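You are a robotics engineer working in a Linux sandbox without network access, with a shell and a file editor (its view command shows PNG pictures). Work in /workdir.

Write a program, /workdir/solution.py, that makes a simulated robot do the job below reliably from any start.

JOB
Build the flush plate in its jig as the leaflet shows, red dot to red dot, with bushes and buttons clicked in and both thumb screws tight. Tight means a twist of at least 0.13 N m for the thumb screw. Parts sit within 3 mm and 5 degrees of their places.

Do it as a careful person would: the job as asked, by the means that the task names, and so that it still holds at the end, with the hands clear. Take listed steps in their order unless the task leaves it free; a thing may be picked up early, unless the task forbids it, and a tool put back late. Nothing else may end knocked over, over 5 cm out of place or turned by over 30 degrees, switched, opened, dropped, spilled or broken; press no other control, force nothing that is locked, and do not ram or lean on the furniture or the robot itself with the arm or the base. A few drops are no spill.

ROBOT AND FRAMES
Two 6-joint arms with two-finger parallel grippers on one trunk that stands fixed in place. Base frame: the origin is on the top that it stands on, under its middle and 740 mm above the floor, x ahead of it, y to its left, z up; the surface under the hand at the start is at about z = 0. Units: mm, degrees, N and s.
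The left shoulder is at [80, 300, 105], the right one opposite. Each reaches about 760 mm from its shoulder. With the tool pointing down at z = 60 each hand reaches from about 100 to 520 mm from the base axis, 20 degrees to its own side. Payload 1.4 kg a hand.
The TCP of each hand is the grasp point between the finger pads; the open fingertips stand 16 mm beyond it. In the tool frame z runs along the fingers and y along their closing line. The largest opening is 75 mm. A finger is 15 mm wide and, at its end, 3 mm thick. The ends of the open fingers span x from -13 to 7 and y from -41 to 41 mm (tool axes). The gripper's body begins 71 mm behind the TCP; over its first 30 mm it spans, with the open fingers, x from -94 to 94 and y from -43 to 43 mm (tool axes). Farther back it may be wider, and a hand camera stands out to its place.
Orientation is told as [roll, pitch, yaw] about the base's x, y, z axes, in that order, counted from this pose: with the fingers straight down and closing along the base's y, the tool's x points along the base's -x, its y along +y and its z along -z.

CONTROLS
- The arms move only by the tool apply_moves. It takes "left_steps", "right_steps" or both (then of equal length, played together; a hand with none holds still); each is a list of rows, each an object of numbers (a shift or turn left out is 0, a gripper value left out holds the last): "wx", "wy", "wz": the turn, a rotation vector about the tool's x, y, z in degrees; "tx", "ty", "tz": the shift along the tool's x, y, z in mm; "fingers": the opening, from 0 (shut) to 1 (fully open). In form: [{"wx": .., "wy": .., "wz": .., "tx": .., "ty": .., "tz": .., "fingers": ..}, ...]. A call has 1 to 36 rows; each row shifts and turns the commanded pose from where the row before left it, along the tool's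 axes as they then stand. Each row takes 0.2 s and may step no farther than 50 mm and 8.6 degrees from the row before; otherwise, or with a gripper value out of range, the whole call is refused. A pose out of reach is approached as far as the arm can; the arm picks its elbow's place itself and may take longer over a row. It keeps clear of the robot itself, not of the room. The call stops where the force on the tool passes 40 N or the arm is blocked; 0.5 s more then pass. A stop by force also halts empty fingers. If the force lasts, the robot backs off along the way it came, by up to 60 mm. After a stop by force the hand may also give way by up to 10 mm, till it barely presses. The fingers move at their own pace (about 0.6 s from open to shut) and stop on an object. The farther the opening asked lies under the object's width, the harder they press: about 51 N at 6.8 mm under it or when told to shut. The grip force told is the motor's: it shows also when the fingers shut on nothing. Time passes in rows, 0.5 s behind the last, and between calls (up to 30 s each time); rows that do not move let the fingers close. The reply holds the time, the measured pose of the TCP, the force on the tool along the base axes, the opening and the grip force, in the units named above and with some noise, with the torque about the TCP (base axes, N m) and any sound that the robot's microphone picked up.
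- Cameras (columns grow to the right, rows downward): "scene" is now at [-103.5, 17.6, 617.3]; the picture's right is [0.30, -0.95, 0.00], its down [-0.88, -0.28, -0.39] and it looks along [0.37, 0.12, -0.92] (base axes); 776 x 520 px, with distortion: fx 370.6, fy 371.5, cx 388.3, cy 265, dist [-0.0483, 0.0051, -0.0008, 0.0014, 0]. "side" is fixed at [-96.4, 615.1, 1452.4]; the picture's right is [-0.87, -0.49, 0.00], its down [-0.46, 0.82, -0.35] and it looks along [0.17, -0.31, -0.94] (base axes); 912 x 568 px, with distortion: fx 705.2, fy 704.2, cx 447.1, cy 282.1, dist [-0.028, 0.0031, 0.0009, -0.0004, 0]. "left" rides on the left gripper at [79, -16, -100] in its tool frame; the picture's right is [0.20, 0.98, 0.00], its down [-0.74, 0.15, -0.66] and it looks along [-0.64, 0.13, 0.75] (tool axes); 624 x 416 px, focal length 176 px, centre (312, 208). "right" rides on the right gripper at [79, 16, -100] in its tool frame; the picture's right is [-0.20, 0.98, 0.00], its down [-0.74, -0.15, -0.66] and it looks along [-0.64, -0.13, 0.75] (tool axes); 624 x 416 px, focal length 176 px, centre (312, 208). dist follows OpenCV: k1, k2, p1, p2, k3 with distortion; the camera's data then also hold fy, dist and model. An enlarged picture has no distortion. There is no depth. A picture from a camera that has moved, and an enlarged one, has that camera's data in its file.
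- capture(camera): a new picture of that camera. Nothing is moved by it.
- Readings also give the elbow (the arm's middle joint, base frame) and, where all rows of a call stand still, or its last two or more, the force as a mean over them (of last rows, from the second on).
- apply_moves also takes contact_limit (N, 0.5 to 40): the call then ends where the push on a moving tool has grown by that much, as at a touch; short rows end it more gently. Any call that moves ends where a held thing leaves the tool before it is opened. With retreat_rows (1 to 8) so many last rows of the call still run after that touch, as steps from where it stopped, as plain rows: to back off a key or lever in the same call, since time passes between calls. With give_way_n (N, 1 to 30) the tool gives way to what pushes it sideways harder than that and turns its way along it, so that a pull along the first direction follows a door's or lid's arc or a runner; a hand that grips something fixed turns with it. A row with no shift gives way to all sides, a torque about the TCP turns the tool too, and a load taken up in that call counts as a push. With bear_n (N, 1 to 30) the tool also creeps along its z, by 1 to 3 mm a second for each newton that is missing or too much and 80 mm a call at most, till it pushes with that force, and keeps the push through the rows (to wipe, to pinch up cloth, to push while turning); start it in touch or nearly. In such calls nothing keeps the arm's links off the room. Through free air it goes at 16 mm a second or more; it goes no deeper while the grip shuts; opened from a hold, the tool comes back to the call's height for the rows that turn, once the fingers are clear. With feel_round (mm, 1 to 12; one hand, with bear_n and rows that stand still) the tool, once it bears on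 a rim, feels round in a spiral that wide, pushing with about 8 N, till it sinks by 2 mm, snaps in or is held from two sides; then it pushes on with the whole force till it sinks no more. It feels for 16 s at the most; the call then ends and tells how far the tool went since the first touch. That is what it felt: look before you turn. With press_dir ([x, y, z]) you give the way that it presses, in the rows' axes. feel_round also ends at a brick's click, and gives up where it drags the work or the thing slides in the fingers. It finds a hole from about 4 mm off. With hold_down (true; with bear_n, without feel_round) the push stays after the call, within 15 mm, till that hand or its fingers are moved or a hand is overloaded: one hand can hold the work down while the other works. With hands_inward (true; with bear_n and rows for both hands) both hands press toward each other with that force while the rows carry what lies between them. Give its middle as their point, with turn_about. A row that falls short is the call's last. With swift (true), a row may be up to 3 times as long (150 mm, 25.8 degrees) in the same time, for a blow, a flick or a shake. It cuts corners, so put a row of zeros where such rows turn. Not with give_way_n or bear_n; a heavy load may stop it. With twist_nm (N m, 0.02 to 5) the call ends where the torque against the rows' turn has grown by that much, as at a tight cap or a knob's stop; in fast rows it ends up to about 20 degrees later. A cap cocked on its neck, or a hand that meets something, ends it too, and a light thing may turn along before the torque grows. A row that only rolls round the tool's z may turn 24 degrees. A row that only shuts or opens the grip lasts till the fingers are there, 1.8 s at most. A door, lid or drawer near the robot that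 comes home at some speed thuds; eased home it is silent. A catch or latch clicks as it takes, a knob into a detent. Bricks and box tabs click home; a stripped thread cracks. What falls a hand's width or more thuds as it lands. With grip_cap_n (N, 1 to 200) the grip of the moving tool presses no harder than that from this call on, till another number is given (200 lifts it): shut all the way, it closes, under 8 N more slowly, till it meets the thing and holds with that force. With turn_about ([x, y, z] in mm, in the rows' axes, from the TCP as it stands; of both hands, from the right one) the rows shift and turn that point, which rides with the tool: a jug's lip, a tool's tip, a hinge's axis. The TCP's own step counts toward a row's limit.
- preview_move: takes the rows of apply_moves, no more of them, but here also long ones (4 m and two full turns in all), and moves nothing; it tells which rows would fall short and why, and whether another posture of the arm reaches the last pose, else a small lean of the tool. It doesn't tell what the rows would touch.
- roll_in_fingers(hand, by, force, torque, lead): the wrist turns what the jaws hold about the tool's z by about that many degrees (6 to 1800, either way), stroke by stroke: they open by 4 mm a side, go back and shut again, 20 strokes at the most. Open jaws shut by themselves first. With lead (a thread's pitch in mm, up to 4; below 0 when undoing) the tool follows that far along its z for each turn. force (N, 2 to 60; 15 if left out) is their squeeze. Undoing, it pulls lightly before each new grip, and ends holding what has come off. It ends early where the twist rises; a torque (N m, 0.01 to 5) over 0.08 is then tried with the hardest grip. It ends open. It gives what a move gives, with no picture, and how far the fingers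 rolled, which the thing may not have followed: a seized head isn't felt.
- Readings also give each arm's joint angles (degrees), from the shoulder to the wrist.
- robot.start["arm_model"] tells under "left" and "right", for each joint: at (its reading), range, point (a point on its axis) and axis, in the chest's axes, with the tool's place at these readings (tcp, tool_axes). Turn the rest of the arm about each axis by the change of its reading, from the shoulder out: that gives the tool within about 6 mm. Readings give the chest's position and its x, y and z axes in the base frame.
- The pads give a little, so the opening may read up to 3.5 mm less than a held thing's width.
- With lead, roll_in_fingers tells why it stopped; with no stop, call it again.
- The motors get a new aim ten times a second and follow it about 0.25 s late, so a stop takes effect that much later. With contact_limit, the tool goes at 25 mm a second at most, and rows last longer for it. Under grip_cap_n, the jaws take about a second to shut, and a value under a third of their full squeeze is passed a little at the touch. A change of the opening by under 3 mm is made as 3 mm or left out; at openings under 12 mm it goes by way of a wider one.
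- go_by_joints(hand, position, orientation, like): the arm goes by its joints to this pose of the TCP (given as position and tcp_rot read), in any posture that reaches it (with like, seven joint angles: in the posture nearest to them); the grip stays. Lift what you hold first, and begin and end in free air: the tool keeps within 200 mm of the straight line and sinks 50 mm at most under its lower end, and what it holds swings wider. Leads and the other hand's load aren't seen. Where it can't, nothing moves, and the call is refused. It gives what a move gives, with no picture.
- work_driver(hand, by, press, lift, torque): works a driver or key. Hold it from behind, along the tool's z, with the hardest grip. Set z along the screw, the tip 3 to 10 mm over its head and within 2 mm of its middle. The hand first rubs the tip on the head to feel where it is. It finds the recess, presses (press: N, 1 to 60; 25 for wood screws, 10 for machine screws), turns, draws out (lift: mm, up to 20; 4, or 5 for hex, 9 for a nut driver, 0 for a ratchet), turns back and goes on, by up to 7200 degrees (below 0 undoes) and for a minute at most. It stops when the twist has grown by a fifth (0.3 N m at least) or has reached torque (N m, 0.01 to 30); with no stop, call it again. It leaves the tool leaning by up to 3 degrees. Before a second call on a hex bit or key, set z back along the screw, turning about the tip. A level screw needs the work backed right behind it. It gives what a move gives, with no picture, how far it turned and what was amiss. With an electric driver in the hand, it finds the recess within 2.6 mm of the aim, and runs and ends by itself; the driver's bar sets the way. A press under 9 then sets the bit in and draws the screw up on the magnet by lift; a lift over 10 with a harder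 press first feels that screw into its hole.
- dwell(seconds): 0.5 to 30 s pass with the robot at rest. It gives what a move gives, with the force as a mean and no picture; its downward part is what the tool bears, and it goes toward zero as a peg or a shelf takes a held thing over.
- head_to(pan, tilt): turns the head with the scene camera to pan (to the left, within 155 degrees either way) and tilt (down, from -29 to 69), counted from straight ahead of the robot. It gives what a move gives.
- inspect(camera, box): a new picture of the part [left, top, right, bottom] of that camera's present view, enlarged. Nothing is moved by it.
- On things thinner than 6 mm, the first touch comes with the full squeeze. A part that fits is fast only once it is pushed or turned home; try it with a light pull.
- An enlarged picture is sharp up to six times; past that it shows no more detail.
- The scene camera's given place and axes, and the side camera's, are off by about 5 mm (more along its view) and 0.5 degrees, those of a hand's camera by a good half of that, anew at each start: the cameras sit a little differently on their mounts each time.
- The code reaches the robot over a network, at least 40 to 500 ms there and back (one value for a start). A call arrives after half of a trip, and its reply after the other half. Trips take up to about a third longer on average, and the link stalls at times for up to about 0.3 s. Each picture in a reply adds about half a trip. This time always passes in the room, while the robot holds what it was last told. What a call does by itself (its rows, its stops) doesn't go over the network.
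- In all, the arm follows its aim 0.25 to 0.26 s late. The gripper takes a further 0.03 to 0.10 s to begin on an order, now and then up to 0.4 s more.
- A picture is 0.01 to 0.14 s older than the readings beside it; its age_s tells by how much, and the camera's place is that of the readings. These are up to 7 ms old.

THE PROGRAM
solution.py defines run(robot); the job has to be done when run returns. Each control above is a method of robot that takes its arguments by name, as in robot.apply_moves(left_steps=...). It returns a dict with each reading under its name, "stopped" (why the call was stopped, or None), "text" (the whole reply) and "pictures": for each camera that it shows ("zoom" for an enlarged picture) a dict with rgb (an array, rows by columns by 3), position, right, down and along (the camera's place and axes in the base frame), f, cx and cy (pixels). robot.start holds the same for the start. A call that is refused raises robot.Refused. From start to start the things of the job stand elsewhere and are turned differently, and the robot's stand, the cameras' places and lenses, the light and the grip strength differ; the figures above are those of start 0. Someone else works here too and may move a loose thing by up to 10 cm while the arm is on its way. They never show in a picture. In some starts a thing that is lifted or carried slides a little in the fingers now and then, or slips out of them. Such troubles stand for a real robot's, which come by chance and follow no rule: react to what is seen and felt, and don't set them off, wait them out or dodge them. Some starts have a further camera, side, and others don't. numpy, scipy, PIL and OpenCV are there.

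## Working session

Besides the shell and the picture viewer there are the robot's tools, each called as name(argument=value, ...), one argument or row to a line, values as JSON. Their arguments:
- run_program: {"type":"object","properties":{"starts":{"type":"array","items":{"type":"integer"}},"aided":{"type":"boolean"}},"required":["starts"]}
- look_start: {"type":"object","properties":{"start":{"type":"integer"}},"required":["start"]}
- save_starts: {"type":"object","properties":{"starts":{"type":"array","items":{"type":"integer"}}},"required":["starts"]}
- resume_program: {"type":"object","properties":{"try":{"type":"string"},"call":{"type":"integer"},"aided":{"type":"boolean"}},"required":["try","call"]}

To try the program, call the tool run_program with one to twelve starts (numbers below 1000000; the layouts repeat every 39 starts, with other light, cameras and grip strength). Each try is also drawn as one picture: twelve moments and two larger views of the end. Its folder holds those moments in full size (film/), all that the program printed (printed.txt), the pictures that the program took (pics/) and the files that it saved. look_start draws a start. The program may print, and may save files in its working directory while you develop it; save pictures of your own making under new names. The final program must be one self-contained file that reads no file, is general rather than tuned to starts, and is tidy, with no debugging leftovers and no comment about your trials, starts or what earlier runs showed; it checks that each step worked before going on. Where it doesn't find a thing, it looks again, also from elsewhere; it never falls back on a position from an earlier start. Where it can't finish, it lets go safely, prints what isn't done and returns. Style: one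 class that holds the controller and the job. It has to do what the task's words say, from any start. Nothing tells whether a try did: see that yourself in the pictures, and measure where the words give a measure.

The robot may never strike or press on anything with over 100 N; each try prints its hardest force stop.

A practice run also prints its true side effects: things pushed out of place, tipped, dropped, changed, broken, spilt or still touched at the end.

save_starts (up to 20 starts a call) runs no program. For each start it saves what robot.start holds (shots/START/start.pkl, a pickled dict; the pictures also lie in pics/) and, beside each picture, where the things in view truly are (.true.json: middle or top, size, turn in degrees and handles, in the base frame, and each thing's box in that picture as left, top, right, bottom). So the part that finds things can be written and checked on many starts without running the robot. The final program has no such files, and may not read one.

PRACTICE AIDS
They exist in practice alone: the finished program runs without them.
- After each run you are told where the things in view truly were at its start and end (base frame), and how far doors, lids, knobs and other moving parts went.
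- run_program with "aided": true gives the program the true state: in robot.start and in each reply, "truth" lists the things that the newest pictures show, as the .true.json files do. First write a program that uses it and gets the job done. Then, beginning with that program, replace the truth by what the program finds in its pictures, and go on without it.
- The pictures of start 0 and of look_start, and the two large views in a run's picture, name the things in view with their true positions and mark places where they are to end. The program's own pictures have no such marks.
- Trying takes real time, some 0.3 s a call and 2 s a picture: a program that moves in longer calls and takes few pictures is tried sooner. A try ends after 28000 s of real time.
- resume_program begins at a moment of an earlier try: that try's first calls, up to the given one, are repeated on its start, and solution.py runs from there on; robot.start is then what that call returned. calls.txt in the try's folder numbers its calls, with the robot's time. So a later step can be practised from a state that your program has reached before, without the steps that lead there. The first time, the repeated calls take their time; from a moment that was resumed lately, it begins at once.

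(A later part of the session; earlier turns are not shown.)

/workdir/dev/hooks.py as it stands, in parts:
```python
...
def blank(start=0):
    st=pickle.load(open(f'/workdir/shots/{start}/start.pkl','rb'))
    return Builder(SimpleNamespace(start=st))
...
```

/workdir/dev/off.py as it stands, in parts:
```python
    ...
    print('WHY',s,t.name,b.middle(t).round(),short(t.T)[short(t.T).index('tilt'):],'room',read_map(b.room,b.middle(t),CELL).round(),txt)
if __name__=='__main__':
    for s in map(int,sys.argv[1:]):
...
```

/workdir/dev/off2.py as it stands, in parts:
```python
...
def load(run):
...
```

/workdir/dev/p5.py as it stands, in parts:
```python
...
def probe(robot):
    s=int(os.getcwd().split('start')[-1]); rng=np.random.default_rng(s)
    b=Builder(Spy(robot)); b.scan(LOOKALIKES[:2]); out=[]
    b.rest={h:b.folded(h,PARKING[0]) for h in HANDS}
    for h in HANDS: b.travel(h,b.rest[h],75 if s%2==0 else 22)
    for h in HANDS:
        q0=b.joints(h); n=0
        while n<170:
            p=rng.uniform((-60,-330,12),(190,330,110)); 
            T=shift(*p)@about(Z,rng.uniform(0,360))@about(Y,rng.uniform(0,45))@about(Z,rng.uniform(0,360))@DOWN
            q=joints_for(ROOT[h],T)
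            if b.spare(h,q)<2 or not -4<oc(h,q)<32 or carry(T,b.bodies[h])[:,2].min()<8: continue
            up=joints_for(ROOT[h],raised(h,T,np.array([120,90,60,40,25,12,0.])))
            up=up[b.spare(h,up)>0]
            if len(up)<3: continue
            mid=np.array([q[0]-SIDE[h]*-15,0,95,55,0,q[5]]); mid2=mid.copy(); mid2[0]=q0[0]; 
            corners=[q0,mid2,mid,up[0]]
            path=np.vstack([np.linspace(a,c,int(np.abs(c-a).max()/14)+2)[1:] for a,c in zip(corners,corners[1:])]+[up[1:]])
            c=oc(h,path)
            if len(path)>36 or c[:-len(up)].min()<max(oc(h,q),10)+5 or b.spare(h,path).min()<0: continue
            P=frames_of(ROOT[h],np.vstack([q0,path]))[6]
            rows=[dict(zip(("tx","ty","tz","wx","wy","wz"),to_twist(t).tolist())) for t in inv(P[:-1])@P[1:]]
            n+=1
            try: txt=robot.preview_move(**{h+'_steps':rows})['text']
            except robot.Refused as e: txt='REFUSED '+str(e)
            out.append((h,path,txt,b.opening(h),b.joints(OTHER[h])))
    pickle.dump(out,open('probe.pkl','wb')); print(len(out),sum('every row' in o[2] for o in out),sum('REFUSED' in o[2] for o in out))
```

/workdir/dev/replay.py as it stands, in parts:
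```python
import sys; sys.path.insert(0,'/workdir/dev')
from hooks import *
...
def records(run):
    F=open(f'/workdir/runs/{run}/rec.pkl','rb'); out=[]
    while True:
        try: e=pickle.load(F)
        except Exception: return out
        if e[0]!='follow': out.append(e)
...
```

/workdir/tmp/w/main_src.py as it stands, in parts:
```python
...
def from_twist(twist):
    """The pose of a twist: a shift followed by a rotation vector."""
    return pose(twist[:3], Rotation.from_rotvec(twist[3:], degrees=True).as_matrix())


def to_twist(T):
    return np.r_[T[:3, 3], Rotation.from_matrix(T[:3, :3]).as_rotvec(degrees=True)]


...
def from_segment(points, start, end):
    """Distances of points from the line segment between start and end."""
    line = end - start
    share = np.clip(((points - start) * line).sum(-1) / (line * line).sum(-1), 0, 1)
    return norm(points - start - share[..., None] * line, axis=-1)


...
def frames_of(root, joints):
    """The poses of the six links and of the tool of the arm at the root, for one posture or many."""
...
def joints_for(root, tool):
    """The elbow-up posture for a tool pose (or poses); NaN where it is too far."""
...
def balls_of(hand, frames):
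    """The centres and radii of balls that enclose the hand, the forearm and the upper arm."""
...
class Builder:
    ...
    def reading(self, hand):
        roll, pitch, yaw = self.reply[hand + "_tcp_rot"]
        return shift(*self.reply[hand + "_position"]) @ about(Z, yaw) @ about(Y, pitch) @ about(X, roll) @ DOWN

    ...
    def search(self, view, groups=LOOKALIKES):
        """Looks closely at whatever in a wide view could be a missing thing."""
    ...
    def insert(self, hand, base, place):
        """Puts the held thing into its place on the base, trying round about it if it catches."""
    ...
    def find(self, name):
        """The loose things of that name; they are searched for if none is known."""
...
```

run_program(
  starts=[0,1,4,5],
)

```text
start 0: the program ran to its end; ended at 94 s after 352 calls; force stops 0; side effects: none; picture: runs/041_start0/film.png
truly, at the start (base frame, mm): back frame middle [219.0, 504.0, 16.0], turned 118.0 degrees; face plate middle [494.0, 569.0, 7.0], turned 56.0 degrees; blue push rod middle [393.0, -145.0, 5.0], turned 85.0 degrees; rocker middle [54.0, -149.0, 5.0], turned -70.0 degrees; green push rod middle [213.0, -129.0, 21.0], turned 71.0 degrees; rocker middle [574.0, -177.0, 5.0], turned 170.0 degrees; spring middle [289.0, -40.0, 45.0], turned -90.0 degrees; spring middle [289.0, -80.0, 45.0], turned -90.0 degrees; spring middle [289.0, -120.0, 45.0], turned -90.0 degrees; spring middle [289.0, -160.0, 45.0], turned -90.0 degrees; guide bush middle [422.0, 271.0, 9.0], turned -48.0 degrees; thumb screw middle [169.0, -257.0, 11.0], turned 120.0 degrees; large button middle [467.0, 41.0, 8.0], turned -93.0 degrees; guide bush middle [356.0, -215.0, 9.0], turned 65.0 degrees;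 thumb screw middle [211.0, -327.0, 11.0], turned 93.0 degrees; small button middle [450.0, -74.0, 8.0], turned 94.0 degrees
truly, at the end (base frame, mm): back frame middle [219.0, 504.0, 16.0], turned 118.0 degrees; face plate middle [494.0, 569.0, 7.0], turned 56.0 degrees; blue push rod middle [393.0, -145.0, 5.0], turned 85.0 degrees; rocker middle [54.0, -149.0, 5.0], turned -70.0 degrees; green push rod middle [213.0, -129.0, 21.0], turned 71.0 degrees; rocker middle [574.0, -177.0, 5.0], turned 170.0 degrees; spring middle [289.0, -40.0, 45.0], turned -90.0 degrees; spring middle [289.0, -80.0, 45.0], turned -90.0 degrees; spring middle [289.0, -120.0, 45.0], turned -90.0 degrees; spring middle [289.0, -160.0, 45.0], turned -90.0 degrees; guide bush middle [422.0, 271.0, 9.0], turned -48.0 degrees; thumb screw middle [169.0, -257.0, 11.0], turned 120.0 degrees; large button middle [467.0, 41.0, 8.0], turned -93.0 degrees; guide bush middle [356.0, -215.0, 9.0], turned 65.0 degrees; thumb screw middle [211.0, -327.0, 11.0], turned 93.0 degrees; small button middle [450.0, -74.0, 8.0], turned 94.0 degrees
340 272 0
cpu 24 calls 12

start 1: the program ran to its end; ended at 78 s after 353 calls; force stops 0; side effects: none; picture: runs/041_start1/film.png
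truly, at the start (base frame, mm): back frame middle [183.0, 529.0, 16.0], turned 61.0 degrees; face plate middle [462.0, 659.0, 7.0], turned -168.0 degrees; blue push rod middle [161.0, -158.0, 5.0], turned 95.0 degrees; rocker middle [76.0, 174.0, 5.0], turned -139.0 degrees; green push rod middle [239.0, -254.0, 5.0], turned 65.0 degrees; rocker middle [385.0, -182.0, 5.0], turned 75.0 degrees; spring middle [289.0, 60.0, 45.0], turned -90.0 degrees; spring middle [289.0, 20.0, 45.0], turned -90.0 degrees; spring middle [289.0, -20.0, 45.0], turned -90.0 degrees; spring middle [289.0, -60.0, 45.0], turned -90.0 degrees; guide bush middle [513.0, 22.0, 9.0], turned 112.0 degrees; thumb screw middle [275.0, -237.0, 11.0], turned 3.0 degrees; large button middle [457.0, 170.0, 8.0], turned -48.0 degrees; guide bush middle [181.0, 124.0, 9.0], turned -134.0 degrees; thumb screw middle [143.0, -47.0, 11.0], turned 102.0 degrees; small button middle [405.0, -85.0, 8.0], turned 93.0 degrees
truly, at the end (base frame, mm): back frame middle [183.0, 529.0, 16.0], turned 61.0 degrees; face plate middle [462.0, 659.0, 7.0], turned -168.0 degrees; blue push rod middle [161.0, -158.0, 5.0], turned 95.0 degrees; rocker middle [76.0, 174.0, 5.0], turned -139.0 degrees; green push rod middle [239.0, -254.0, 5.0], turned 65.0 degrees; rocker middle [385.0, -182.0, 5.0], turned 75.0 degrees; spring middle [289.0, 60.0, 45.0], turned -90.0 degrees; spring middle [289.0, 20.0, 45.0], turned -90.0 degrees; spring middle [289.0, -20.0, 45.0], turned -90.0 degrees; spring middle [289.0, -60.0, 45.0], turned -90.0 degrees; guide bush middle [513.0, 22.0, 9.0], turned 112.0 degrees; thumb screw middle [275.0, -237.0, 11.0], turned 3.0 degrees; large button middle [457.0, 170.0, 8.0], turned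 -48.0 degrees; guide bush middle [181.0, 124.0, 9.0], turned -134.0 degrees; thumb screw middle [143.0, -47.0, 11.0], turned 102.0 degrees; small button middle [405.0, -85.0, 8.0], turned 93.0 degrees
340 313 0
cpu 19 calls 13

start 4: the program ran to its end; ended at 52 s after 352 calls; force stops 0; side effects: none; picture: runs/041_start4/film.png
truly, at the start (base frame, mm): back frame middle [184.0, 561.0, 16.0], turned -24.0 degrees; face plate middle [412.0, 595.0, 7.0], turned 84.0 degrees; blue push rod middle [195.0, 150.0, 5.0], turned 38.0 degrees; rocker middle [72.0, -125.0, 5.0], turned 6.0 degrees; green push rod middle [439.0, 214.0, 5.0], turned -57.0 degrees; rocker middle [483.0, -82.0, 5.0], turned 152.0 degrees; spring middle [300.0, 14.0, 45.0], turned -97.0 degrees; spring middle [295.0, -25.0, 45.0], turned -97.0 degrees; spring middle [290.0, -65.0, 45.0], turned -97.0 degrees; spring middle [285.0, -105.0, 45.0], turned -97.0 degrees; guide bush middle [392.0, 127.0, 9.0], turned -135.0 degrees; thumb screw middle [182.0, -198.0, 11.0], turned 173.0 degrees; large button middle [437.0, 313.0, 8.0], turned -9.0 degrees; guide bush middle [486.0, 178.0, 9.0], turned -97.0 degrees; thumb screw middle [434.0, -63.0, 11.0], turned 114.0 degrees; small button middle [413.0, 38.0, 8.0], turned -31.0 degrees
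truly, at the end (base frame, mm): back frame middle [184.0, 561.0, 16.0], turned -24.0 degrees; face plate middle [412.0, 595.0, 7.0], turned 84.0 degrees; blue push rod middle [195.0, 150.0, 5.0], turned 38.0 degrees; rocker middle [72.0, -125.0, 5.0], turned 6.0 degrees; green push rod middle [439.0, 214.0, 5.0], turned -57.0 degrees; rocker middle [483.0, -82.0, 5.0], turned 152.0 degrees; spring middle [300.0, 14.0, 45.0], turned -97.0 degrees; spring middle [295.0, -25.0, 45.0], turned -97.0 degrees; spring middle [290.0, -65.0, 45.0], turned -97.0 degrees; spring middle [285.0, -105.0, 45.0], turned -97.0 degrees; guide bush middle [392.0, 127.0, 9.0], turned -135.0 degrees; thumb screw middle [182.0, -198.0, 11.0], turned 173.0 degrees; large button middle [437.0, 313.0, 8.0], turned -9.0 degrees; guide bush middle [486.0, 178.0, 9.0], turned -97.0 degrees; thumb screw middle [434.0, -63.0, 11.0], turned 114.0 degrees; small button middle [413.0, 38.0, 8.0], turned -31.0 degrees
340 274 0
cpu 20 calls 12

start 5: the program ran to its end; ended at 118 s after 353 calls; force stops 0; side effects: none; picture: runs/041_start5/film.png
truly, at the start (base frame, mm): back frame middle [104.0, 550.0, 16.0], turned 18.0 degrees; face plate middle [344.0, 708.0, 7.0], turned -86.0 degrees; blue push rod middle [322.0, 52.0, 5.0], turned 46.0 degrees; rocker middle [491.0, 82.0, 5.0], turned -31.0 degrees; green push rod middle [305.0, -59.0, 5.0], turned -102.0 degrees; rocker middle [163.0, -231.0, 5.0], turned 120.0 degrees; spring middle [255.0, 94.0, 45.0], turned -87.0 degrees; spring middle [257.0, 54.0, 45.0], turned -87.0 degrees; spring middle [259.0, 14.0, 45.0], turned -87.0 degrees; spring middle [261.0, -26.0, 45.0], turned -87.0 degrees; guide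 bush middle [421.0, 396.0, 9.0], turned -9.0 degrees; thumb screw middle [390.0, 60.0, 11.0], turned 40.0 degrees; large button middle [372.0, 126.0, 8.0], turned -2.0 degrees; guide bush middle [378.0, 310.0, 9.0], turned -77.0 degrees; thumb screw middle [305.0, -189.0, 11.0], turned -160.0 degrees; small button middle [21.0, 115.0, 8.0], turned -155.0 degrees
truly, at the end (base frame, mm): back frame middle [104.0, 550.0, 16.0], turned 18.0 degrees; face plate middle [344.0, 708.0, 7.0], turned -86.0 degrees; blue push rod middle [322.0, 52.0, 5.0], turned 46.0 degrees; rocker middle [491.0, 82.0, 5.0], turned -31.0 degrees; green push rod middle [305.0, -59.0, 5.0], turned -102.0 degrees; rocker middle [163.0, -231.0, 5.0], turned 120.0 degrees; spring middle [255.0, 94.0, 45.0], turned -87.0 degrees; spring middle [257.0, 54.0, 45.0], turned -87.0 degrees; spring middle [259.0, 14.0, 45.0], turned -87.0 degrees; spring middle [261.0, -26.0, 45.0], turned -87.0 degrees; guide bush middle [421.0, 396.0, 9.0], turned -9.0 degrees; thumb screw middle [390.0, 60.0, 11.0], turned 40.0 degrees; large button middle [372.0, 126.0, 8.0], turned -2.0 degrees; guide bush middle [378.0, 310.0, 9.0], turned -77.0 degrees; thumb screw middle [305.0, -189.0, 11.0], turned -160.0 degrees; small button middle [21.0, 115.0, 8.0], turned -155.0 degrees
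340 305 0
cpu 14 calls 13
```

```bash
cd /workdir/tmp/w; cat > /tmp/pa.py <<'EOF'
import sys; sys.path.insert(0,'/workdir/dev')
from replay import *
import re
def parts(h,q):
    fr=frames_of(ROOT[h],q); c,radii=balls_of(h,fr); n=len(HAND_BALLS)
    beyond = np.array([np.abs(c[:n] - (46.5, y, 0)) - (19, 65, 55) for y in (-300, 300)])
    base = norm(np.maximum(beyond, 0), axis=-1).min(0) - 29.5-radii[:n]
    ua=from_segment(c[:n], fr[1][:3,3],fr[2][:3,3]) - 36-radii[:n]
    foot = from_segment(c, np.array([0, 0, -20.0]), np.array([0, 0, 41.0])) - 51-radii
    mast=from_segment(c,*MAST)-30-radii
    return dict(base=base,upper=ua,foot=foot,mast=mast)
if __name__=='__main__':
  for s in (0,4,1,5):
    D=pickle.load(open(f'/workdir/runs/041_start{s}/probe.pkl','rb')); print('==',s,D[0][3])
    bad=[d for d in D if 'every row' not in d[2]]
    if s==0: print(bad[0][2][:400])
    k=0
    for h,path,txt,op,oth in bad:
        row=int(re.search(r'row (\d+)',txt).group(1)); q=path[row-1]; p=parts(h,q); m=min(v.min() for v in p.values())
        if m>5:
            k+=1
            if k<16: print(h[0],row,len(path),q.round(),frames_of(ROOT[h],q)[6][:3,3].round(),' '.join(f'{k} {v.min():.0f}({v.argmin()})' for k,v in p.items()),txt[txt.find('row')+6:][:50])
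    print('surprises',k,'of',len(bad))
    good=[min(v.min() for v in parts(h,path[-1]).values()) for h,path,txt,op,oth in D if 'every row' in txt]; print('good',np.histogram(good,[-5,0,2,5,10,20,40])[0])
EOF
python3 /tmp/pa.py | cut -c1-200
```

```text
== 0 75.0
left hand would fall short: row 24 (row 24: the arm would meet the robot's body; short by 11.0 mm and 0.0 degrees; no clear posture reaches the last pose from here; it does with the tool turned by [-1
l 16 20 [-85.  40.  46.  72. -14. -18.] [  72. -181.  148.] base 70(0) upper 132(7) foot 134(1) mast 88(12) , 17, 18, 19 (row 16: the arm would meet the other
l 18 20 [-86.  55.  36.  64.  26.  29.] [ 154. -242.   88.] base 14(1) upper 194(8) foot 112(7) mast 68(12) , 19, 20 (row 18: the arm would meet the other arm
l 21 26 [ -96.   27.   68.   78.    8. -101.] [  82. -132.  148.] base 75(0) upper 174(8) foot 93(5) mast 32(5) , 22, 23, 24 (row 21: the arm would meet the other
l 20 26 [-82.  35.  57.  56.  19.  87.] [ 150. -240.  161.] base 75(0) upper 199(8) foot 182(2) mast 106(12) , 21, 22, 23, 24, 25, 26 (row 20: the arm would me
l 20 20 [-83.  48.  63.  78.  -8.  44.] [  59. -103.   26.] base 6(5) upper 164(7) foot 41(0) mast 36(7)  (row 20: the arm would meet the robot's body; sho
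l 15 21 [-89.  33.  54.  75.  -0.  19.] [  49. -142.  162.] base 100(1) upper 137(7) foot 126(0) mast 21(7) , 16, 17, 18, 19, 20, 21 (row 15: the arm would me
l 16 19 [-89.  44.  56.  81.   0.  18.] [  52. -111.   74.] base 36(5) upper 118(7) foot 60(1) mast 13(7) , 17, 18, 19 (row 16: the arm would meet the other
l 20 26 [-84.  20.  72.  65.  12. 104.] [ 100. -160.  186.] base 118(0) upper 188(8) foot 131(0) mast 105(2) , 21, 22, 23, 24, 25, 26 (row 20: the arm would me
l 20 24 [-91.  48.  42.  84.  -6.  71.] [  -3. -172.  108.] base 41(1) upper 168(8) foot 79(0) mast 52(12) , 21, 22, 23, 24 (row 20: the arm would meet the o
l 20 26 [-86.  31.  51.  66.  13.  79.] [  93. -213.  209.] base 107(0) upper 189(8) foot 180(0) mast 102(11) , 26 (row 20: the arm would meet the other arm; sh
l 19 23 [-81.  40.  58.  45. -10. -34.] [ 144. -252.  117.] base 24(1) upper 213(8) foot 163(7) mast 103(12) , 20, 21, 22, 23 (row 19: the arm would meet the o
l 15 21 [-94.  34.  58.  77.  -3. -10.] [  32. -119.  135.] base 95(0) upper 113(7) foot 76(1) mast 43(7) , 16, 17, 18, 19, 20 (row 15: the arm would meet t
l 19 26 [-91.  22.  73.  53. -22. -74.] [  31. -185.  172.] base 91(1) upper 202(8) foot 120(1) mast 66(5) , 20, 21, 22, 23, 24, 25, 26 (row 19: the arm woul
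l 18 22 [-94.  36.  59.  77.  27.  69.] [  68. -143.  115.] base 37(1) upper 176(8) foot 83(0) mast 50(11) , 19, 20, 21, 22 (row 18: the arm would meet the o
l 21 25 [-91.  27.  69.  74.  -0.  99.] [   7. -139.  139.] base 67(1) upper 178(8) foot 69(0) mast 41(2) , 22, 23, 24, 25 (row 21: the arm would meet the o
surprises 37 of 68
good [ 17   9  21  44  80 101]
== 4 75.0
l 20 20 [-92.  12. 102.  31. -20.  -4.] [ -11. -121.  106.] base 71(0) upper 194(7) foot 34(7) mast 5(7)  (row 20: the arm would meet the robot's body; sho
l 21 26 [-87.  41.  48.  63.  12. -94.] [ 165. -240.  169.] base 90(5) upper 192(8) foot 170(5) mast 78(12) , 22, 23, 24, 25, 26 (row 21: the arm would meet t
l 16 21 [-87.  43.  44.  69.  38.   6.] [ 181. -179.  160.] base 78(1) upper 144(7) foot 119(7) mast 74(12) , 17, 18, 19, 20, 21 (row 16: the arm would meet t
l 18 20 [-93. -15. 121.  54.   8. -19.] [ 84.  53. 113.] base 99(7) upper 69(7) foot 41(1) mast 6(5) , 19, 20 (row 18: the arm would meet the robot's b
l 18 21 [-82.  51.  35.  63.  -4.  29.] [ 102. -256.  127.] base 43(1) upper 180(7) foot 139(7) mast 88(13) , 19, 20, 21 (row 18: the arm would meet the other
l 18 22 [-98.  51.  36.  81.  26. -17.] [  76. -178.  122.] base 47(1) upper 98(7) foot 110(1) mast 13(12) , 19, 20, 21, 22 (row 18: the arm would meet the o
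l 16 19 [-85.  44.  45.  77.   1. -10.] [ 112. -160.  112.] base 57(1) upper 112(7) foot 115(1) mast 82(12) , 17, 18, 19 (row 16: the arm would meet the other
l 17 20 [-89.  39.  49.  66.   3.  31.] [  58. -202.  148.] base 61(1) upper 179(7) foot 129(7) mast 53(7) , 18, 19, 20 (row 17: the arm would meet the other
l 22 22 [-81. -26. 142.  57.  -0. -48.] [116. 157.  44.] base 5(1) upper 31(3) foot 68(4) mast 83(5)  (row 22: the arm would meet the robot's body; sho
l 19 25 [-82.  37.  48.  62.  -9. -68.] [ 144. -232.  183.] base 89(1) upper 194(8) foot 182(15) mast 104(12) , 20, 21, 22, 23, 24, 25 (row 19: the arm would me
l 25 26 [ -72.   52.   59.   48.  -39. -112.] [ 166. -270.   26.] base 30(5) upper 205(8) foot 155(5) mast 124(13) , 26 (row 25: the arm would meet the other arm; sh
l 20 24 [-88.  44.  45.  67.  33.  83.] [ 132. -237.  146.] base 62(0) upper 187(8) foot 164(14) mast 69(12) , 21, 22, 23, 24 (row 20: the arm would meet the o
l 23 26 [ -94.   45.   46.   65.   17. -105.] [ 112. -257.  150.] base 65(5) upper 189(8) foot 146(5) mast 41(12) , 24, 25, 26 (row 23: the arm would meet the other
l 19 20 [-77.  20.  92.  72. -31. -43.] [ 69. -17.  87.] base 114(4) upper 131(7) foot 13(1) mast 22(1) , 20 (row 19: the arm would meet the robot's body;
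l 23 24 [ -91.  -23.  139.   74.   12. -102.] [134. 166.  68.] base 18(5) upper 10(5) foot 80(4) mast 91(4) , 24 (row 23: the arm would meet the robot's body;
surprises 30 of 66
good [16 16 21 42 90 89]
== 1 21.8
l 12 13 [-37.   7. 130.  78. -10.   6.] [113. 220.  59.] base 18(1) upper 10(7) foot 139(3) mast 165(3) , 13 (row 12: the arm would meet the robot's body;
l 17 21 [-85.  52.  31.  84.  -9.  19.] [  63. -179.  116.] base 43(1) upper 110(7) foot 121(7) mast 62(7) , 18, 19, 20, 21 (row 17: the arm would meet the o
l 16 19 [-84.  44.  42.  76.  -1.   7.] [ 103. -172.  128.] base 54(1) upper 120(7) foot 121(7) mast 79(7) , 17, 18, 19 (row 16: the arm would meet the other
l 16 20 [-87.  47.  43.  72. -34.  20.] [ -24. -186.  140.] base 47(0) upper 126(7) foot 121(0) mast 42(7) , 17, 18, 19, 20 (row 16: the arm would meet the o
l 21 23 [-78.  43.  65.  39. -13. -32.] [ 163. -244.   62.] base 16(1) upper 217(8) foot 153(7) mast 110(12) , 22, 23 (row 21: the arm would meet the other arm
l 17 17 [-69. -20. 135.  69.  -3.  23.] [ 79. 180.  69.] base 6(0) upper 32(7) foot 91(5) mast 105(3)  (row 17: the arm would meet the robot's body; sho
l 17 19 [-93.  49.  48.  75. -21. -17.] [ -14. -160.   74.] base 18(0) upper 124(7) foot 68(7) mast 36(12) , 18, 19 (row 17: the arm would meet the other arm
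r 19 21 [ 99.  54.  35.  73. -18. 110.] [ 64. 267. 121.] base 24(1) upper 179(8) foot 125(14) mast 5(12) , 20, 21 (row 19: the arm would meet the other arm
r 14 17 [100.  23. 102.  17. -20.  28.] [ 58. 173.  59.] base 24(0) upper 232(8) foot 17(7) mast 8(10) , 15, 16, 17 (row 14: the arm would meet the robot
r 13 18 [80. 50. 41. 50. 14. 47.] [152. 292. 127.] base 37(1) upper 207(8) foot 152(14) mast 97(13) , 14, 15, 16, 17, 18 (row 13: the arm would meet t
r 16 18 [ 99.  -6. 128.  65. -37.  31.] [ 149. -114.  102.] base 61(3) upper 58(7) foot 35(5) mast 28(8) , 17, 18 (row 16: the arm would meet the robot's b
r 13 15 [83. 56. 33. 57. -0. 42.] [158. 282.  98.] base 21(1) upper 193(7) foot 129(14) mast 75(13) , 14, 15 (row 13: the arm would meet the other arm
surprises 12 of 27
good [ 27  17  33  47 100  89]
== 5 21.8
l 19 25 [-91.  34.  58.  57.  30. -71.] [ 170. -207.  200.] base 104(5) upper 200(7) foot 176(5) mast 69(11) , 23, 24, 25 (row 19: the arm would meet the other
l 17 20 [-79.  48.  42.  49.  -8.  36.] [ 122. -285.  134.] base 58(1) upper 209(8) foot 158(14) mast 104(13) , 18, 19, 20 (row 17: the arm would meet the other
l 19 21 [-82.  56.  28.  72.  -6.  53.] [  86. -248.  106.] base 16(0) upper 184(8) foot 130(14) mast 81(13) , 20, 21 (row 19: the arm would meet the other arm
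l 18 23 [-93.  36.  44.  73.  -0. -43.] [  66. -188.  191.] base 105(1) upper 154(7) foot 146(1) mast 65(11)  (row 18: the arm would meet the other arm; short 
l 19 22 [-101.  -11.  131.   63.   33.   -7.] [124. 126.  84.] base 50(1) upper 16(7) foot 28(5) mast 32(5) , 20, 21, 22 (row 19: the arm would meet the robot
l 17 22 [-90.  41.  48.  75.   6.  32.] [  52. -166.  125.] base 48(1) upper 158(7) foot 114(7) mast 31(7) , 20, 21, 22 (row 17: the arm would meet the other
l 22 26 [-84.  48.  39.  82.  -8. -88.] [ 136. -201.  113.] base 63(0) upper 170(8) foot 141(5) mast 83(12) , 23, 24, 25, 26 (row 22: the arm would meet the o
l 21 24 [-84.  46.  42.  77. -40. -95.] [  39. -221.  135.] base 43(1) upper 175(8) foot 136(3) mast 84(12) , 22, 23, 24 (row 21: the arm would meet the other
l 20 25 [-93.  46.  41.  74.   0.  80.] [  -7. -219.  134.] base 51(0) upper 180(8) foot 128(2) mast 47(12) , 21, 22, 23, 24, 25 (row 20: the arm would meet t
l 18 22 [-72.  47.  48.  77. -29. -59.] [ 158. -164.   88.] base 87(1) upper 177(8) foot 126(1) mast 130(13) , 19, 20, 21, 22 (row 18: the arm would meet the o
l 20 24 [-80.  44.  44.  60.   1.  93.] [ 119. -274.  157.] base 48(0) upper 195(8) foot 169(15) mast 104(12) , 21, 22, 23, 24 (row 20: the arm would meet the o
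r 12 16 [ 86.  46.  42.  68. -25.  33.] [188. 200. 149.] base 83(1) upper 141(7) foot 159(14) mast 76(12) , 13, 14, 15, 16 (row 12: the arm would meet the o
r 17 18 [ 78.  40.  67.  44.  12. -64.] [103. 242.  87.] base 12(0) upper 213(8) foot 151(2) mast 114(12) , 18 (row 17: the arm would meet the other arm; sh
r 15 16 [ 76.  21.  92.  80.  20. -91.] [ 40.  27. 100.] base 122(3) upper 161(4) foot 15(0) mast 11(0) , 16 (row 15: the arm would meet the robot's body;
r 11 15 [90. 45. 39. 62.  9.  6.] [ 43. 241. 152.] base 54(0) upper 158(7) foot 124(7) mast 62(12) , 12, 13, 14, 15 (row 11: the arm would meet the o
surprises 16 of 35
good [37 17 31 34 99 87]
```

```bash
cd /workdir/tmp/w; cat > /tmp/pb.py <<'EOF'
import sys; sys.path.insert(0,'/tmp')
from pa import *
def apart(h,q,oth):
    c,r=balls_of(h,frames_of(ROOT[h],q)); o,sz=balls_of(OTHER[h],frames_of(ROOT[OTHER[h]],oth))
    d=norm(c[:,None]-o,axis=-1)-sz-12-r[:,None]; return d.min(),np.unravel_index(d.argmin(),d.shape)
for s in (0,4,1,5):
    D=pickle.load(open(f'/workdir/runs/041_start{s}/probe.pkl','rb')); print('==',s,D[0][3],D[0][4].round(),D[-1][4].round())
    A=[]
    for h,path,txt,op,oth in D:
        if 'every row' in txt: continue
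        row=int(re.search(r'row (\d+)',txt).group(1)); q=path[row-1]; p=parts(h,q); m=min(v.min() for v in p.values()); why=re.search(r'\(row \d+: ([^;]*);([^;)]*)',txt)
        a,ij=apart(h,q,oth)
        if 'other' in why.group(1): A.append(round(a))
        elif m>4: print(h[0],row,len(path),q.round(),frames_of(ROOT[h],q)[6][:3,3].round(),' '.join(f'{k} {v.min():.0f}({v.argmin()})' for k,v in p.items()),f'other {a:.0f}',why.group(1)[-10:],why.group(2)[9:30])
    print('other arm',sorted(A)[-8:])
    G=[min(apart(h,q,oth)[0] for q in path[-7:]) for h,path,txt,op,oth in D if 'every row' in txt]; print('good',np.sort(G)[:12].round())
EOF
python3 /tmp/pb.py | cut -c1-200
```

```text
== 0 75.0 [-40. -35. 120.  70.  -0.   1.] [60. -0. 85. 70.  1. -0.]
l 20 20 [-83.  48.  63.  78.  -8.  44.] [  59. -103.   26.] base 6(5) upper 164(7) foot 41(0) mast 36(7) other 52 bot's body  5.0 mm and 0.0 degre
l 16 17 [ -4. -46. 141.  76. -25.  71.] [149. 186. 119.] base 36(0) upper 5(4) foot 171(0) mast 184(7) other 322 bot's body  7.0 mm and 0.0 degre
l 23 24 [-99. -17. 136.  81.  16. -99.] [128. 173.  78.] base 24(5) upper 9(5) foot 82(4) mast 80(9) other 230 bot's body  12.0 mm and 0.0 degr
l 16 18 [-11. -35. 150.  57. -17.  49.] [160. 199.  47.] base 19(2) upper 6(2) foot 161(7) mast 165(7) other 347 bot's body  4.0 mm and 0.0 degre
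r 19 21 [94. 22. 97. 19.  1. 51.] [ 58. 205.  89.] base 18(0) upper 231(8) foot 80(3) mast 43(10) other 34 bot's body  8.0 mm and 0.0 degre
r 18 18 [ 87.  -4. 126.  59.   4. -13.] [  51. -106.   50.] base 71(0) upper 52(7) foot 9(5) mast 11(5) other 260 bot's body  11.0 mm and 0.0 degr
r 9 9 [-30. -14. 135.  76.  15. -25.] [ 168. -292.   77.] base 23(0) upper 6(0) foot 243(16) mast 216(13) other 475 bot's body  5.0 mm and 0.0 degre
r 19 21 [ 92.  39.  65.  60. -16. -23.] [ 71. 169.  67.] base 10(1) upper 193(7) foot 47(7) mast 23(7) other 10 bot's body  15.0 mm and 0.0 degr
r 23 24 [ 91.  26. 104.  20.  -8.  98.] [117. 186.  34.] base 7(0) upper 226(8) foot 38(5) mast 46(10) other 59 bot's body  12.0 mm and 0.0 degr
r 18 19 [ 51. -37. 136.  80.   4. -92.] [  89. -176.   99.] base 12(0) upper 12(4) foot 125(1) mast 95(7) other 356 bot's body  3.0 mm and 0.0 degre
r 19 19 [  22.  -17.  141.   70.    0. -110.] [ 169. -211.   34.] base 24(0) upper 8(4) foot 176(0) mast 201(0) other 382 bot's body  9.0 mm and 0.0 degre
r 22 23 [100.  21.  99.  35.  -2.  74.] [ 27. 148.  55.] base 10(0) upper 218(8) foot 17(3) mast 9(9) other 82 bot's body  5.0 mm and 0.0 degre
other arm [1, 6, 6, 8, 9, 16, 16, 22]
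good [-20. -12. -10.  -4.  -1.  -1.  -0.   0.   2.   6.   6.   7.]
== 4 75.0 [-0.  0. 84. 71. -0.  0.] [60.  0. 84. 70.  1. -0.]
l 20 20 [-92.  12. 102.  31. -20.  -4.] [ -11. -121.  106.] base 71(0) upper 194(7) foot 34(7) mast 5(7) other 73 bot's body  7.0 mm and 0.0 degre
l 18 20 [-93. -15. 121.  54.   8. -19.] [ 84.  53. 113.] base 99(7) upper 69(7) foot 41(1) mast 6(5) other 219 bot's body  16.0 mm and 0.0 degr
l 22 22 [-81. -26. 142.  57.  -0. -48.] [116. 157.  44.] base 5(1) upper 31(3) foot 68(4) mast 83(5) other 306 bot's body  5.0 mm and 0.0 degre
l 17 18 [-52. -30. 142.  40. -13.  -7.] [164. 118.  66.] base 27(7) upper 5(7) foot 98(1) mast 127(1) other 307 bot's body  3.0 mm and 0.0 degre
l 19 20 [-77.  20.  92.  72. -31. -43.] [ 69. -17.  87.] base 114(4) upper 131(7) foot 13(1) mast 22(1) other 122 bot's body  6.0 mm and 0.0 degre
l 23 24 [ -91.  -23.  139.   74.   12. -102.] [134. 166.  68.] base 18(5) upper 10(5) foot 80(4) mast 91(4) other 332 bot's body  10.0 mm and 0.0 degr
l 18 21 [-93.  32.  79.  40.   5.   2.] [  48. -186.   62.] base 16(1) upper 216(7) foot 28(7) mast 25(7) other -1 bot's body  9.0 mm and 0.0 degre
l 12 14 [  8. -46. 151.  64. -43.  12.] [153. 193.  88.] base 28(2) upper 7(2) foot 173(1) mast 193(13) other 405 bot's body  6.0 mm and 0.0 degre
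l 16 16 [-76.   6. 126.  75.   3.  35.] [ 74. 172.  49.] base 5(0) upper 42(0) foot 49(5) mast 73(3) other 244 bot's body  13.0 mm and 0.0 degr
l 20 21 [-81. -11. 141.  47. -28.  28.] [ -9. 119.  40.] base 33(2) upper 63(7) foot 4(5) mast 17(5) other 272 bot's body  11.0 mm and 0.0 degr
r 13 14 [ 82. -24. 138.  62.   9. -20.] [  37. -161.   63.] base 5(0) upper 30(7) foot 57(5) mast 58(5) other 321 bot's body  11.0 mm and 0.0 degr
r 17 18 [ 93.  41.  64.  54.   8. -17.] [ -2. 187.  63.] base 17(0) upper 187(7) foot 56(7) mast 21(7) other 10 bot's body  14.0 mm and 0.0 degr
r 22 22 [ 96.  -1. 121.  60. -30. 110.] [151. -19. 101.] base 109(5) upper 126(5) foot 13(4) mast 13(4) other 224 bot's body  6.0 mm and 0.0 degre
r 11 13 [ 57.   6. 127.  74.   8.  22.] [ 122. -194.   48.] base 9(1) upper 13(7) foot 83(5) mast 111(5) other 317 bot's body  7.0 mm and 0.0 degre
r 14 15 [ 74.  -9. 130.  70.  13.  48.] [  95. -159.   57.] base 9(1) upper 49(7) foot 63(4) mast 69(5) other 306 bot's body  9.0 mm and 0.0 degre
r 12 13 [ 24. -21. 140.  68.  12.  56.] [ 161. -257.   44.] base 9(1) upper 4(3) foot 178(5) mast 203(5) other 431 bot's body  10.0 mm and 0.0 degr
r 14 14 [ 55. -46. 152.  55.   1. -26.] [ 113. -185.   41.] base 16(6) upper 6(6) foot 108(1) mast 134(3) other 383 bot's body  3.0 mm and 0.0 degre
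r 17 19 [ 40. -20. 151.  51.  43. -98.] [ 84. -91.  70.] base 4(4) upper 30(4) foot 66(0) mast 88(0) other 330 bot's body  8.0 mm and 0.0 degre
r 19 20 [ 96. -17. 130.  56.  -5.  82.] [ 92. -62.  88.] base 82(3) upper 100(3) foot 41(4) mast 7(4) other 266 bot's body  10.0 mm and 0.0 degr
r 18 19 [ 88.   4. 117.  37.  -1.  64.] [115.  52.  67.] base 118(4) upper 194(8) foot 15(5) mast 8(5) other 148 bot's body  12.0 mm and 0.0 degr
other arm [-25, -22, -12, -11, -9, -6, 5, 8]
good [-19. -16.  -0.   1.   3.   7.   7.   7.  10.  18.  20.  21.]
== 1 21.8 [ 0.  0. 85. 70. -0.  0.] [60. -0. 86. 70.  0. -0.]
l 12 13 [-37.   7. 130.  78. -10.   6.] [113. 220.  59.] base 18(1) upper 10(7) foot 139(3) mast 165(3) other 325 bot's body  11.0 mm and 0.0 degr
l 17 17 [-69. -20. 135.  69.  -3.  23.] [ 79. 180.  69.] base 6(0) upper 32(7) foot 91(5) mast 105(3) other 317 bot's body  5.0 mm and 0.0 degre
r 14 17 [100.  23. 102.  17. -20.  28.] [ 58. 173.  59.] base 24(0) upper 232(8) foot 17(7) mast 8(10) other 50 bot's body  6.0 mm and 0.0 degre
r 16 18 [ 99.  -6. 128.  65. -37.  31.] [ 149. -114.  102.] base 61(3) upper 58(7) foot 35(5) mast 28(8) other 270 bot's body  11.0 mm and 0.0 degr
other arm [-20, -18, -18, -10, -9, -2, 8, 13]
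good [-17. -15. -13. -13. -11.  -7.  -5.  -4.  -2.   8.  13.  14.]
== 5 21.8 [10.  0. 85. 70. -0.  0.] [60.  0. 85. 70.  0. -1.]
l 19 22 [-101.  -11.  131.   63.   33.   -7.] [124. 126.  84.] base 50(1) upper 16(7) foot 28(5) mast 32(5) other 262 bot's body  11.0 mm and 0.0 degr
r 12 15 [ 96.  12. 123.  74. -35.  -6.] [ 136. -140.   69.] base 42(1) upper 20(7) foot 7(5) mast 5(8) other 234 bot's body  19.0 mm and 1.0 degr
r 15 16 [ 76.  21.  92.  80.  20. -91.] [ 40.  27. 100.] base 122(3) upper 161(4) foot 15(0) mast 11(0) other 161 bot's body  5.0 mm and 0.0 degre
other arm [-24, -20, -12, -6, -6, -6, 11, 26]
good [-12. -11.  -2.  -1.   6.   6.   9.  11.  11.  14.  18.  21.]
```

```bash
cd /workdir/tmp/w; cat > /tmp/pc.py <<'EOF'
import sys; sys.path.insert(0,'/workdir/dev')
from replay import *
import re
from scipy.optimize import least_squares
B=[];G=[]
for s in (0,4,1,5):
    for h,path,txt,op,oth in pickle.load(open(f'/workdir/runs/041_start{s}/probe.pkl','rb')):
        if 'every row' in txt: G+=[(h,q,op) for q in path[-1:]]+[(h,path[-4],op)]; continue
        row=int(re.search(r'row (\d+)',txt).group(1)); why=re.search(r'\(row \d+: ([^;]*); short by ([\d.]+) mm and ([\d.]+)',txt)
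        if 'body' not in why.group(1) or row<2: continue
        P=frames_of(ROOT[h],path[row-2:row])[6]; tw=to_twist(inv(P[0])@P[1]); L=norm(tw[:3])
        q=joints_for(ROOT[h],P[0]@from_twist(tw*max(0,1-float(why.group(2))/L)))
        if not np.isnan(q).any(): B.append((h,q,op))
b=blank(0)
for run in sorted(glob.glob('/workdir/runs/0[34]*')):
    run=run.split('/')[-1]
    if int(run[:3]) not in (38,39,40): continue
    for n,(k,kw,r) in enumerate(records(run),1):
        for key in r:
            if 'out of reach' in key and "robot's body" in r[key]:
                h=key.split()[0]; b.reply=r; q=joints_for(ROOT[h],b.reading(h))
                if all(np.abs(q-e[1]).max()>2 for e in B) and run!='038_start1': B.append((h,q,r[h+'_grip_width']))
def pack(L):
    fr=[frames_of(ROOT[h],q) for h,q,op in L]
    return dict(T=np.array([f[6] for f in fr]),sh=np.array([f[1][:3,3] for f in fr]),el=np.array([f[2][:3,3] for f in fr]),wr=np.array([f[3][:3,3] for f in fr]),side=np.array([SIDE[h] for h,_,_ in L]),op=np.array([o for _,_,o in L]))
PB,PG=pack(B),pack(G); print(len(B),len(G))
x0=np.r_[5,44,-5,15, -9,46,-57,29, -66,29,-76,42, -10,-95,46, 82,-17,-116,26, -48,-168,50, 46.5,19,65,55,29.5, 36, 41,51, 0,-155,30, 45,42]
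def clear(x,P,detail=False):
    n=len(P['op']); d=(P['op']-75)/2; one=np.ones(n)
    L=[(x[0],x[1]+d,x[2],x[3]),(x[0],-x[1]-d,x[2],x[3]),(x[4],x[5]+d,x[6],x[7]),(x[4],-x[5]-d,x[6],x[7]),(x[8],x[9],x[10],x[11]),(x[8],-x[9],x[10],x[11]),(x[12],0,x[13],x[14]),(x[15],x[16]*P['side'],x[17],x[18]),(x[19],0,x[20],x[21])]
    loc=np.stack([np.stack([a*one,b*one,c*one],-1) for a,b,c,r in L],1); r=np.array([e[3] for e in L])
    c=np.einsum('nij,nkj->nki',P['T'][:,:3,:3],loc)+P['T'][:,None,:3,3]
    beyond=np.array([np.abs(c-(x[22],y,0))-x[23:26] for y in(-300,300)]); base=norm(np.maximum(beyond,0),axis=-1).min(0)-x[26]-r
    ua=from_segment(c,P['sh'][:,None],P['el'][:,None])-x[27]-r
    sh=np.linspace(0,1,5)[:3,None]; c2=np.concatenate([c,P['wr'][:,None]+sh*(P['el']-P['wr'])[:,None]],1); r2=np.r_[r,x[33],x[34],x[34]]
    foot=from_segment(c2,np.array([0,0,-20.]),np.array([0,0,x[28]]))-x[29]-r2
    mast=from_segment(c2,np.array([x[30],0,0]),np.array([x[31],0,600]))-x[32]-r2
    if detail: return [' '.join(f'{k} {v[i].min():.0f}({v[i].argmin()})' for k,v in (('base',base),('ua',ua),('foot',foot),('mast',mast))) for i in range(n)]
    return np.min([v.min(1) for v in(base,ua,foot,mast)],0)
def res(x): return np.r_[clear(x,PB),1.0*np.minimum(clear(x,PG),0),(x-x0)*0.12]
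if __name__=='__main__':
    for x in (x0,least_squares(res,x0,loss='soft_l1',f_scale=2).x):
        cb,cg=clear(x,PB),clear(x,PG)
        print(x.round()); print('boundary',np.percentile(cb,[0,5,25,50,75,90,95,100]).round(1),'good',np.sort(cg)[[0,2,5,10,20,40,80]].round(1))
    for e,c,t in zip(B,cb,clear(x,PB,True)):
        if c>6: print(e[0][0],e[1].round(),e[2],frames_of(ROOT[e[0]],e[1])[6][:3,3].round(),t)
EOF
python3 /tmp/pc.py | cut -c1-220
```

```text
138 2328
[   5.   44.   -5.   15.   -9.   46.  -57.   29.  -66.   29.  -76.   42.  -10.  -95.   46.   82.  -17. -116.   26.  -48. -168.   50.   46.   19.   65.   55.   30.   36.   41.   51.    0. -155.   30.
   45.   42.]
boundary [-3.3 -1.6  2.2  5.   9.1 14.9 18.6 30. ] good [-5.1 -3.8 -3.7 -3.1 -2.7 -1.8  0.5]
[   1.   38.    8.   15.   -7.   50.  -61.   27.  -73.   39.  -68.   31.   -9. -113.   49.   81.  -18. -117.   25.  -51. -183.   43.   53.   14.   77.   41.   30.   40.   62.   35.   20. -164.   22.
   46.   42.]
boundary [-10.   -2.9  -0.5   1.1   4.1   7.2  11.6  32.6] good [-8.7 -7.8 -5.3 -4.3 -3.4 -1.5  1. ]
r [ 87.  -5. 124.  61.   4. -13.] 75.0 [  51. -106.   61.] base 63(1) ua 52(7) foot 14(4) mast 7(4)
r [-30. -14. 135.  77.  15. -25.] 75.0 [ 168. -292.   82.] base 27(1) ua 7(3) foot 284(0) mast 282(7)
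r [ 67. -16. 143.  62.  15. -94.] 75.0 [  40. -127.   40.] base 10(5) ua 24(5) foot 57(0) mast 37(7)
r [ 51. -37. 136.  81.   4. -92.] 75.0 [  89. -176.  102.] base 10(1) ua 10(5) foot 136(0) mast 100(7)
l [-84.  29.  94.  16.  19. 115.] 75.0 [ 135. -256.   84.] base 8(0) ua 218(8) foot 139(8) mast 91(10)
l [ -91.  -24.  137.   76.   12. -102.] 75.0 [134. 166.  78.] base 39(5) ua 7(5) foot 89(4) mast 95(4)
l [-81. -12. 139.  50. -28.  28.] 75.0 [ -9. 119.  51.] base 27(2) ua 64(7) foot 11(5) mast 14(5)
l [-59.  19. 117.  66. -38.  54.] 75.0 [63. 38. 61.] base 92(2) ua 120(2) foot 8(1) mast 16(1)
r [ 96.  -2. 120.  62. -30. 110.] 75.0 [151. -19. 107.] base 105(4) ua 122(4) foot 13(5) mast 11(5)
r [ 74. -10. 128.  72.  13.  48.] 75.0 [  95. -159.   66.] base 6(0) ua 47(7) foot 76(5) mast 73(4)
r [ 81.   9. 121.  13.  25. -15.] 21.8 [42. 97. 55.] base 76(0) ua 178(7) foot 7(7) mast 12(7)
r [ 99.  -7. 126.  68. -37.  31.] 21.8 [ 149. -114.  113.] base 91(2) ua 56(7) foot 47(4) mast 33(8)
l [-66.   5. 136.  76.   3. -69.] 21.8 [141. 241.  35.] base 7(5) ua 27(3) foot 117(4) mast 124(4)
l [-101.  -11.  129.   65.   33.   -7.] 21.8 [124. 126.  95.] base 69(1) ua 17(7) foot 34(5) mast 35(5)
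r [ -5. -23. 139.  73.  12. -52.] 36.1 [ 165. -240.   72.] base 38(1) ua 13(3) foot 225(7) mast 223(7)
r [100.  -7. 123.  79.   2. -12.] 74.7 [  21. -177.   94.] base 16(1) ua 30(7) foot 51(4) mast 35(4)
r [103. -10. 123.  80.   3. -12.] 74.7 [  13. -180.  100.] base 20(1) ua 30(7) foot 64(4) mast 41(4)
r [110. -10. 121.  82.   2.  -9.] 74.7 [   6. -185.  110.] base 29(1) ua 25(7) foot 71(5) mast 43(9)
r [116. -12. 128.  70.   4. -20.] 74.5 [ -27. -176.   78.] base 18(1) ua 44(7) foot 53(5) mast 44(5)
```

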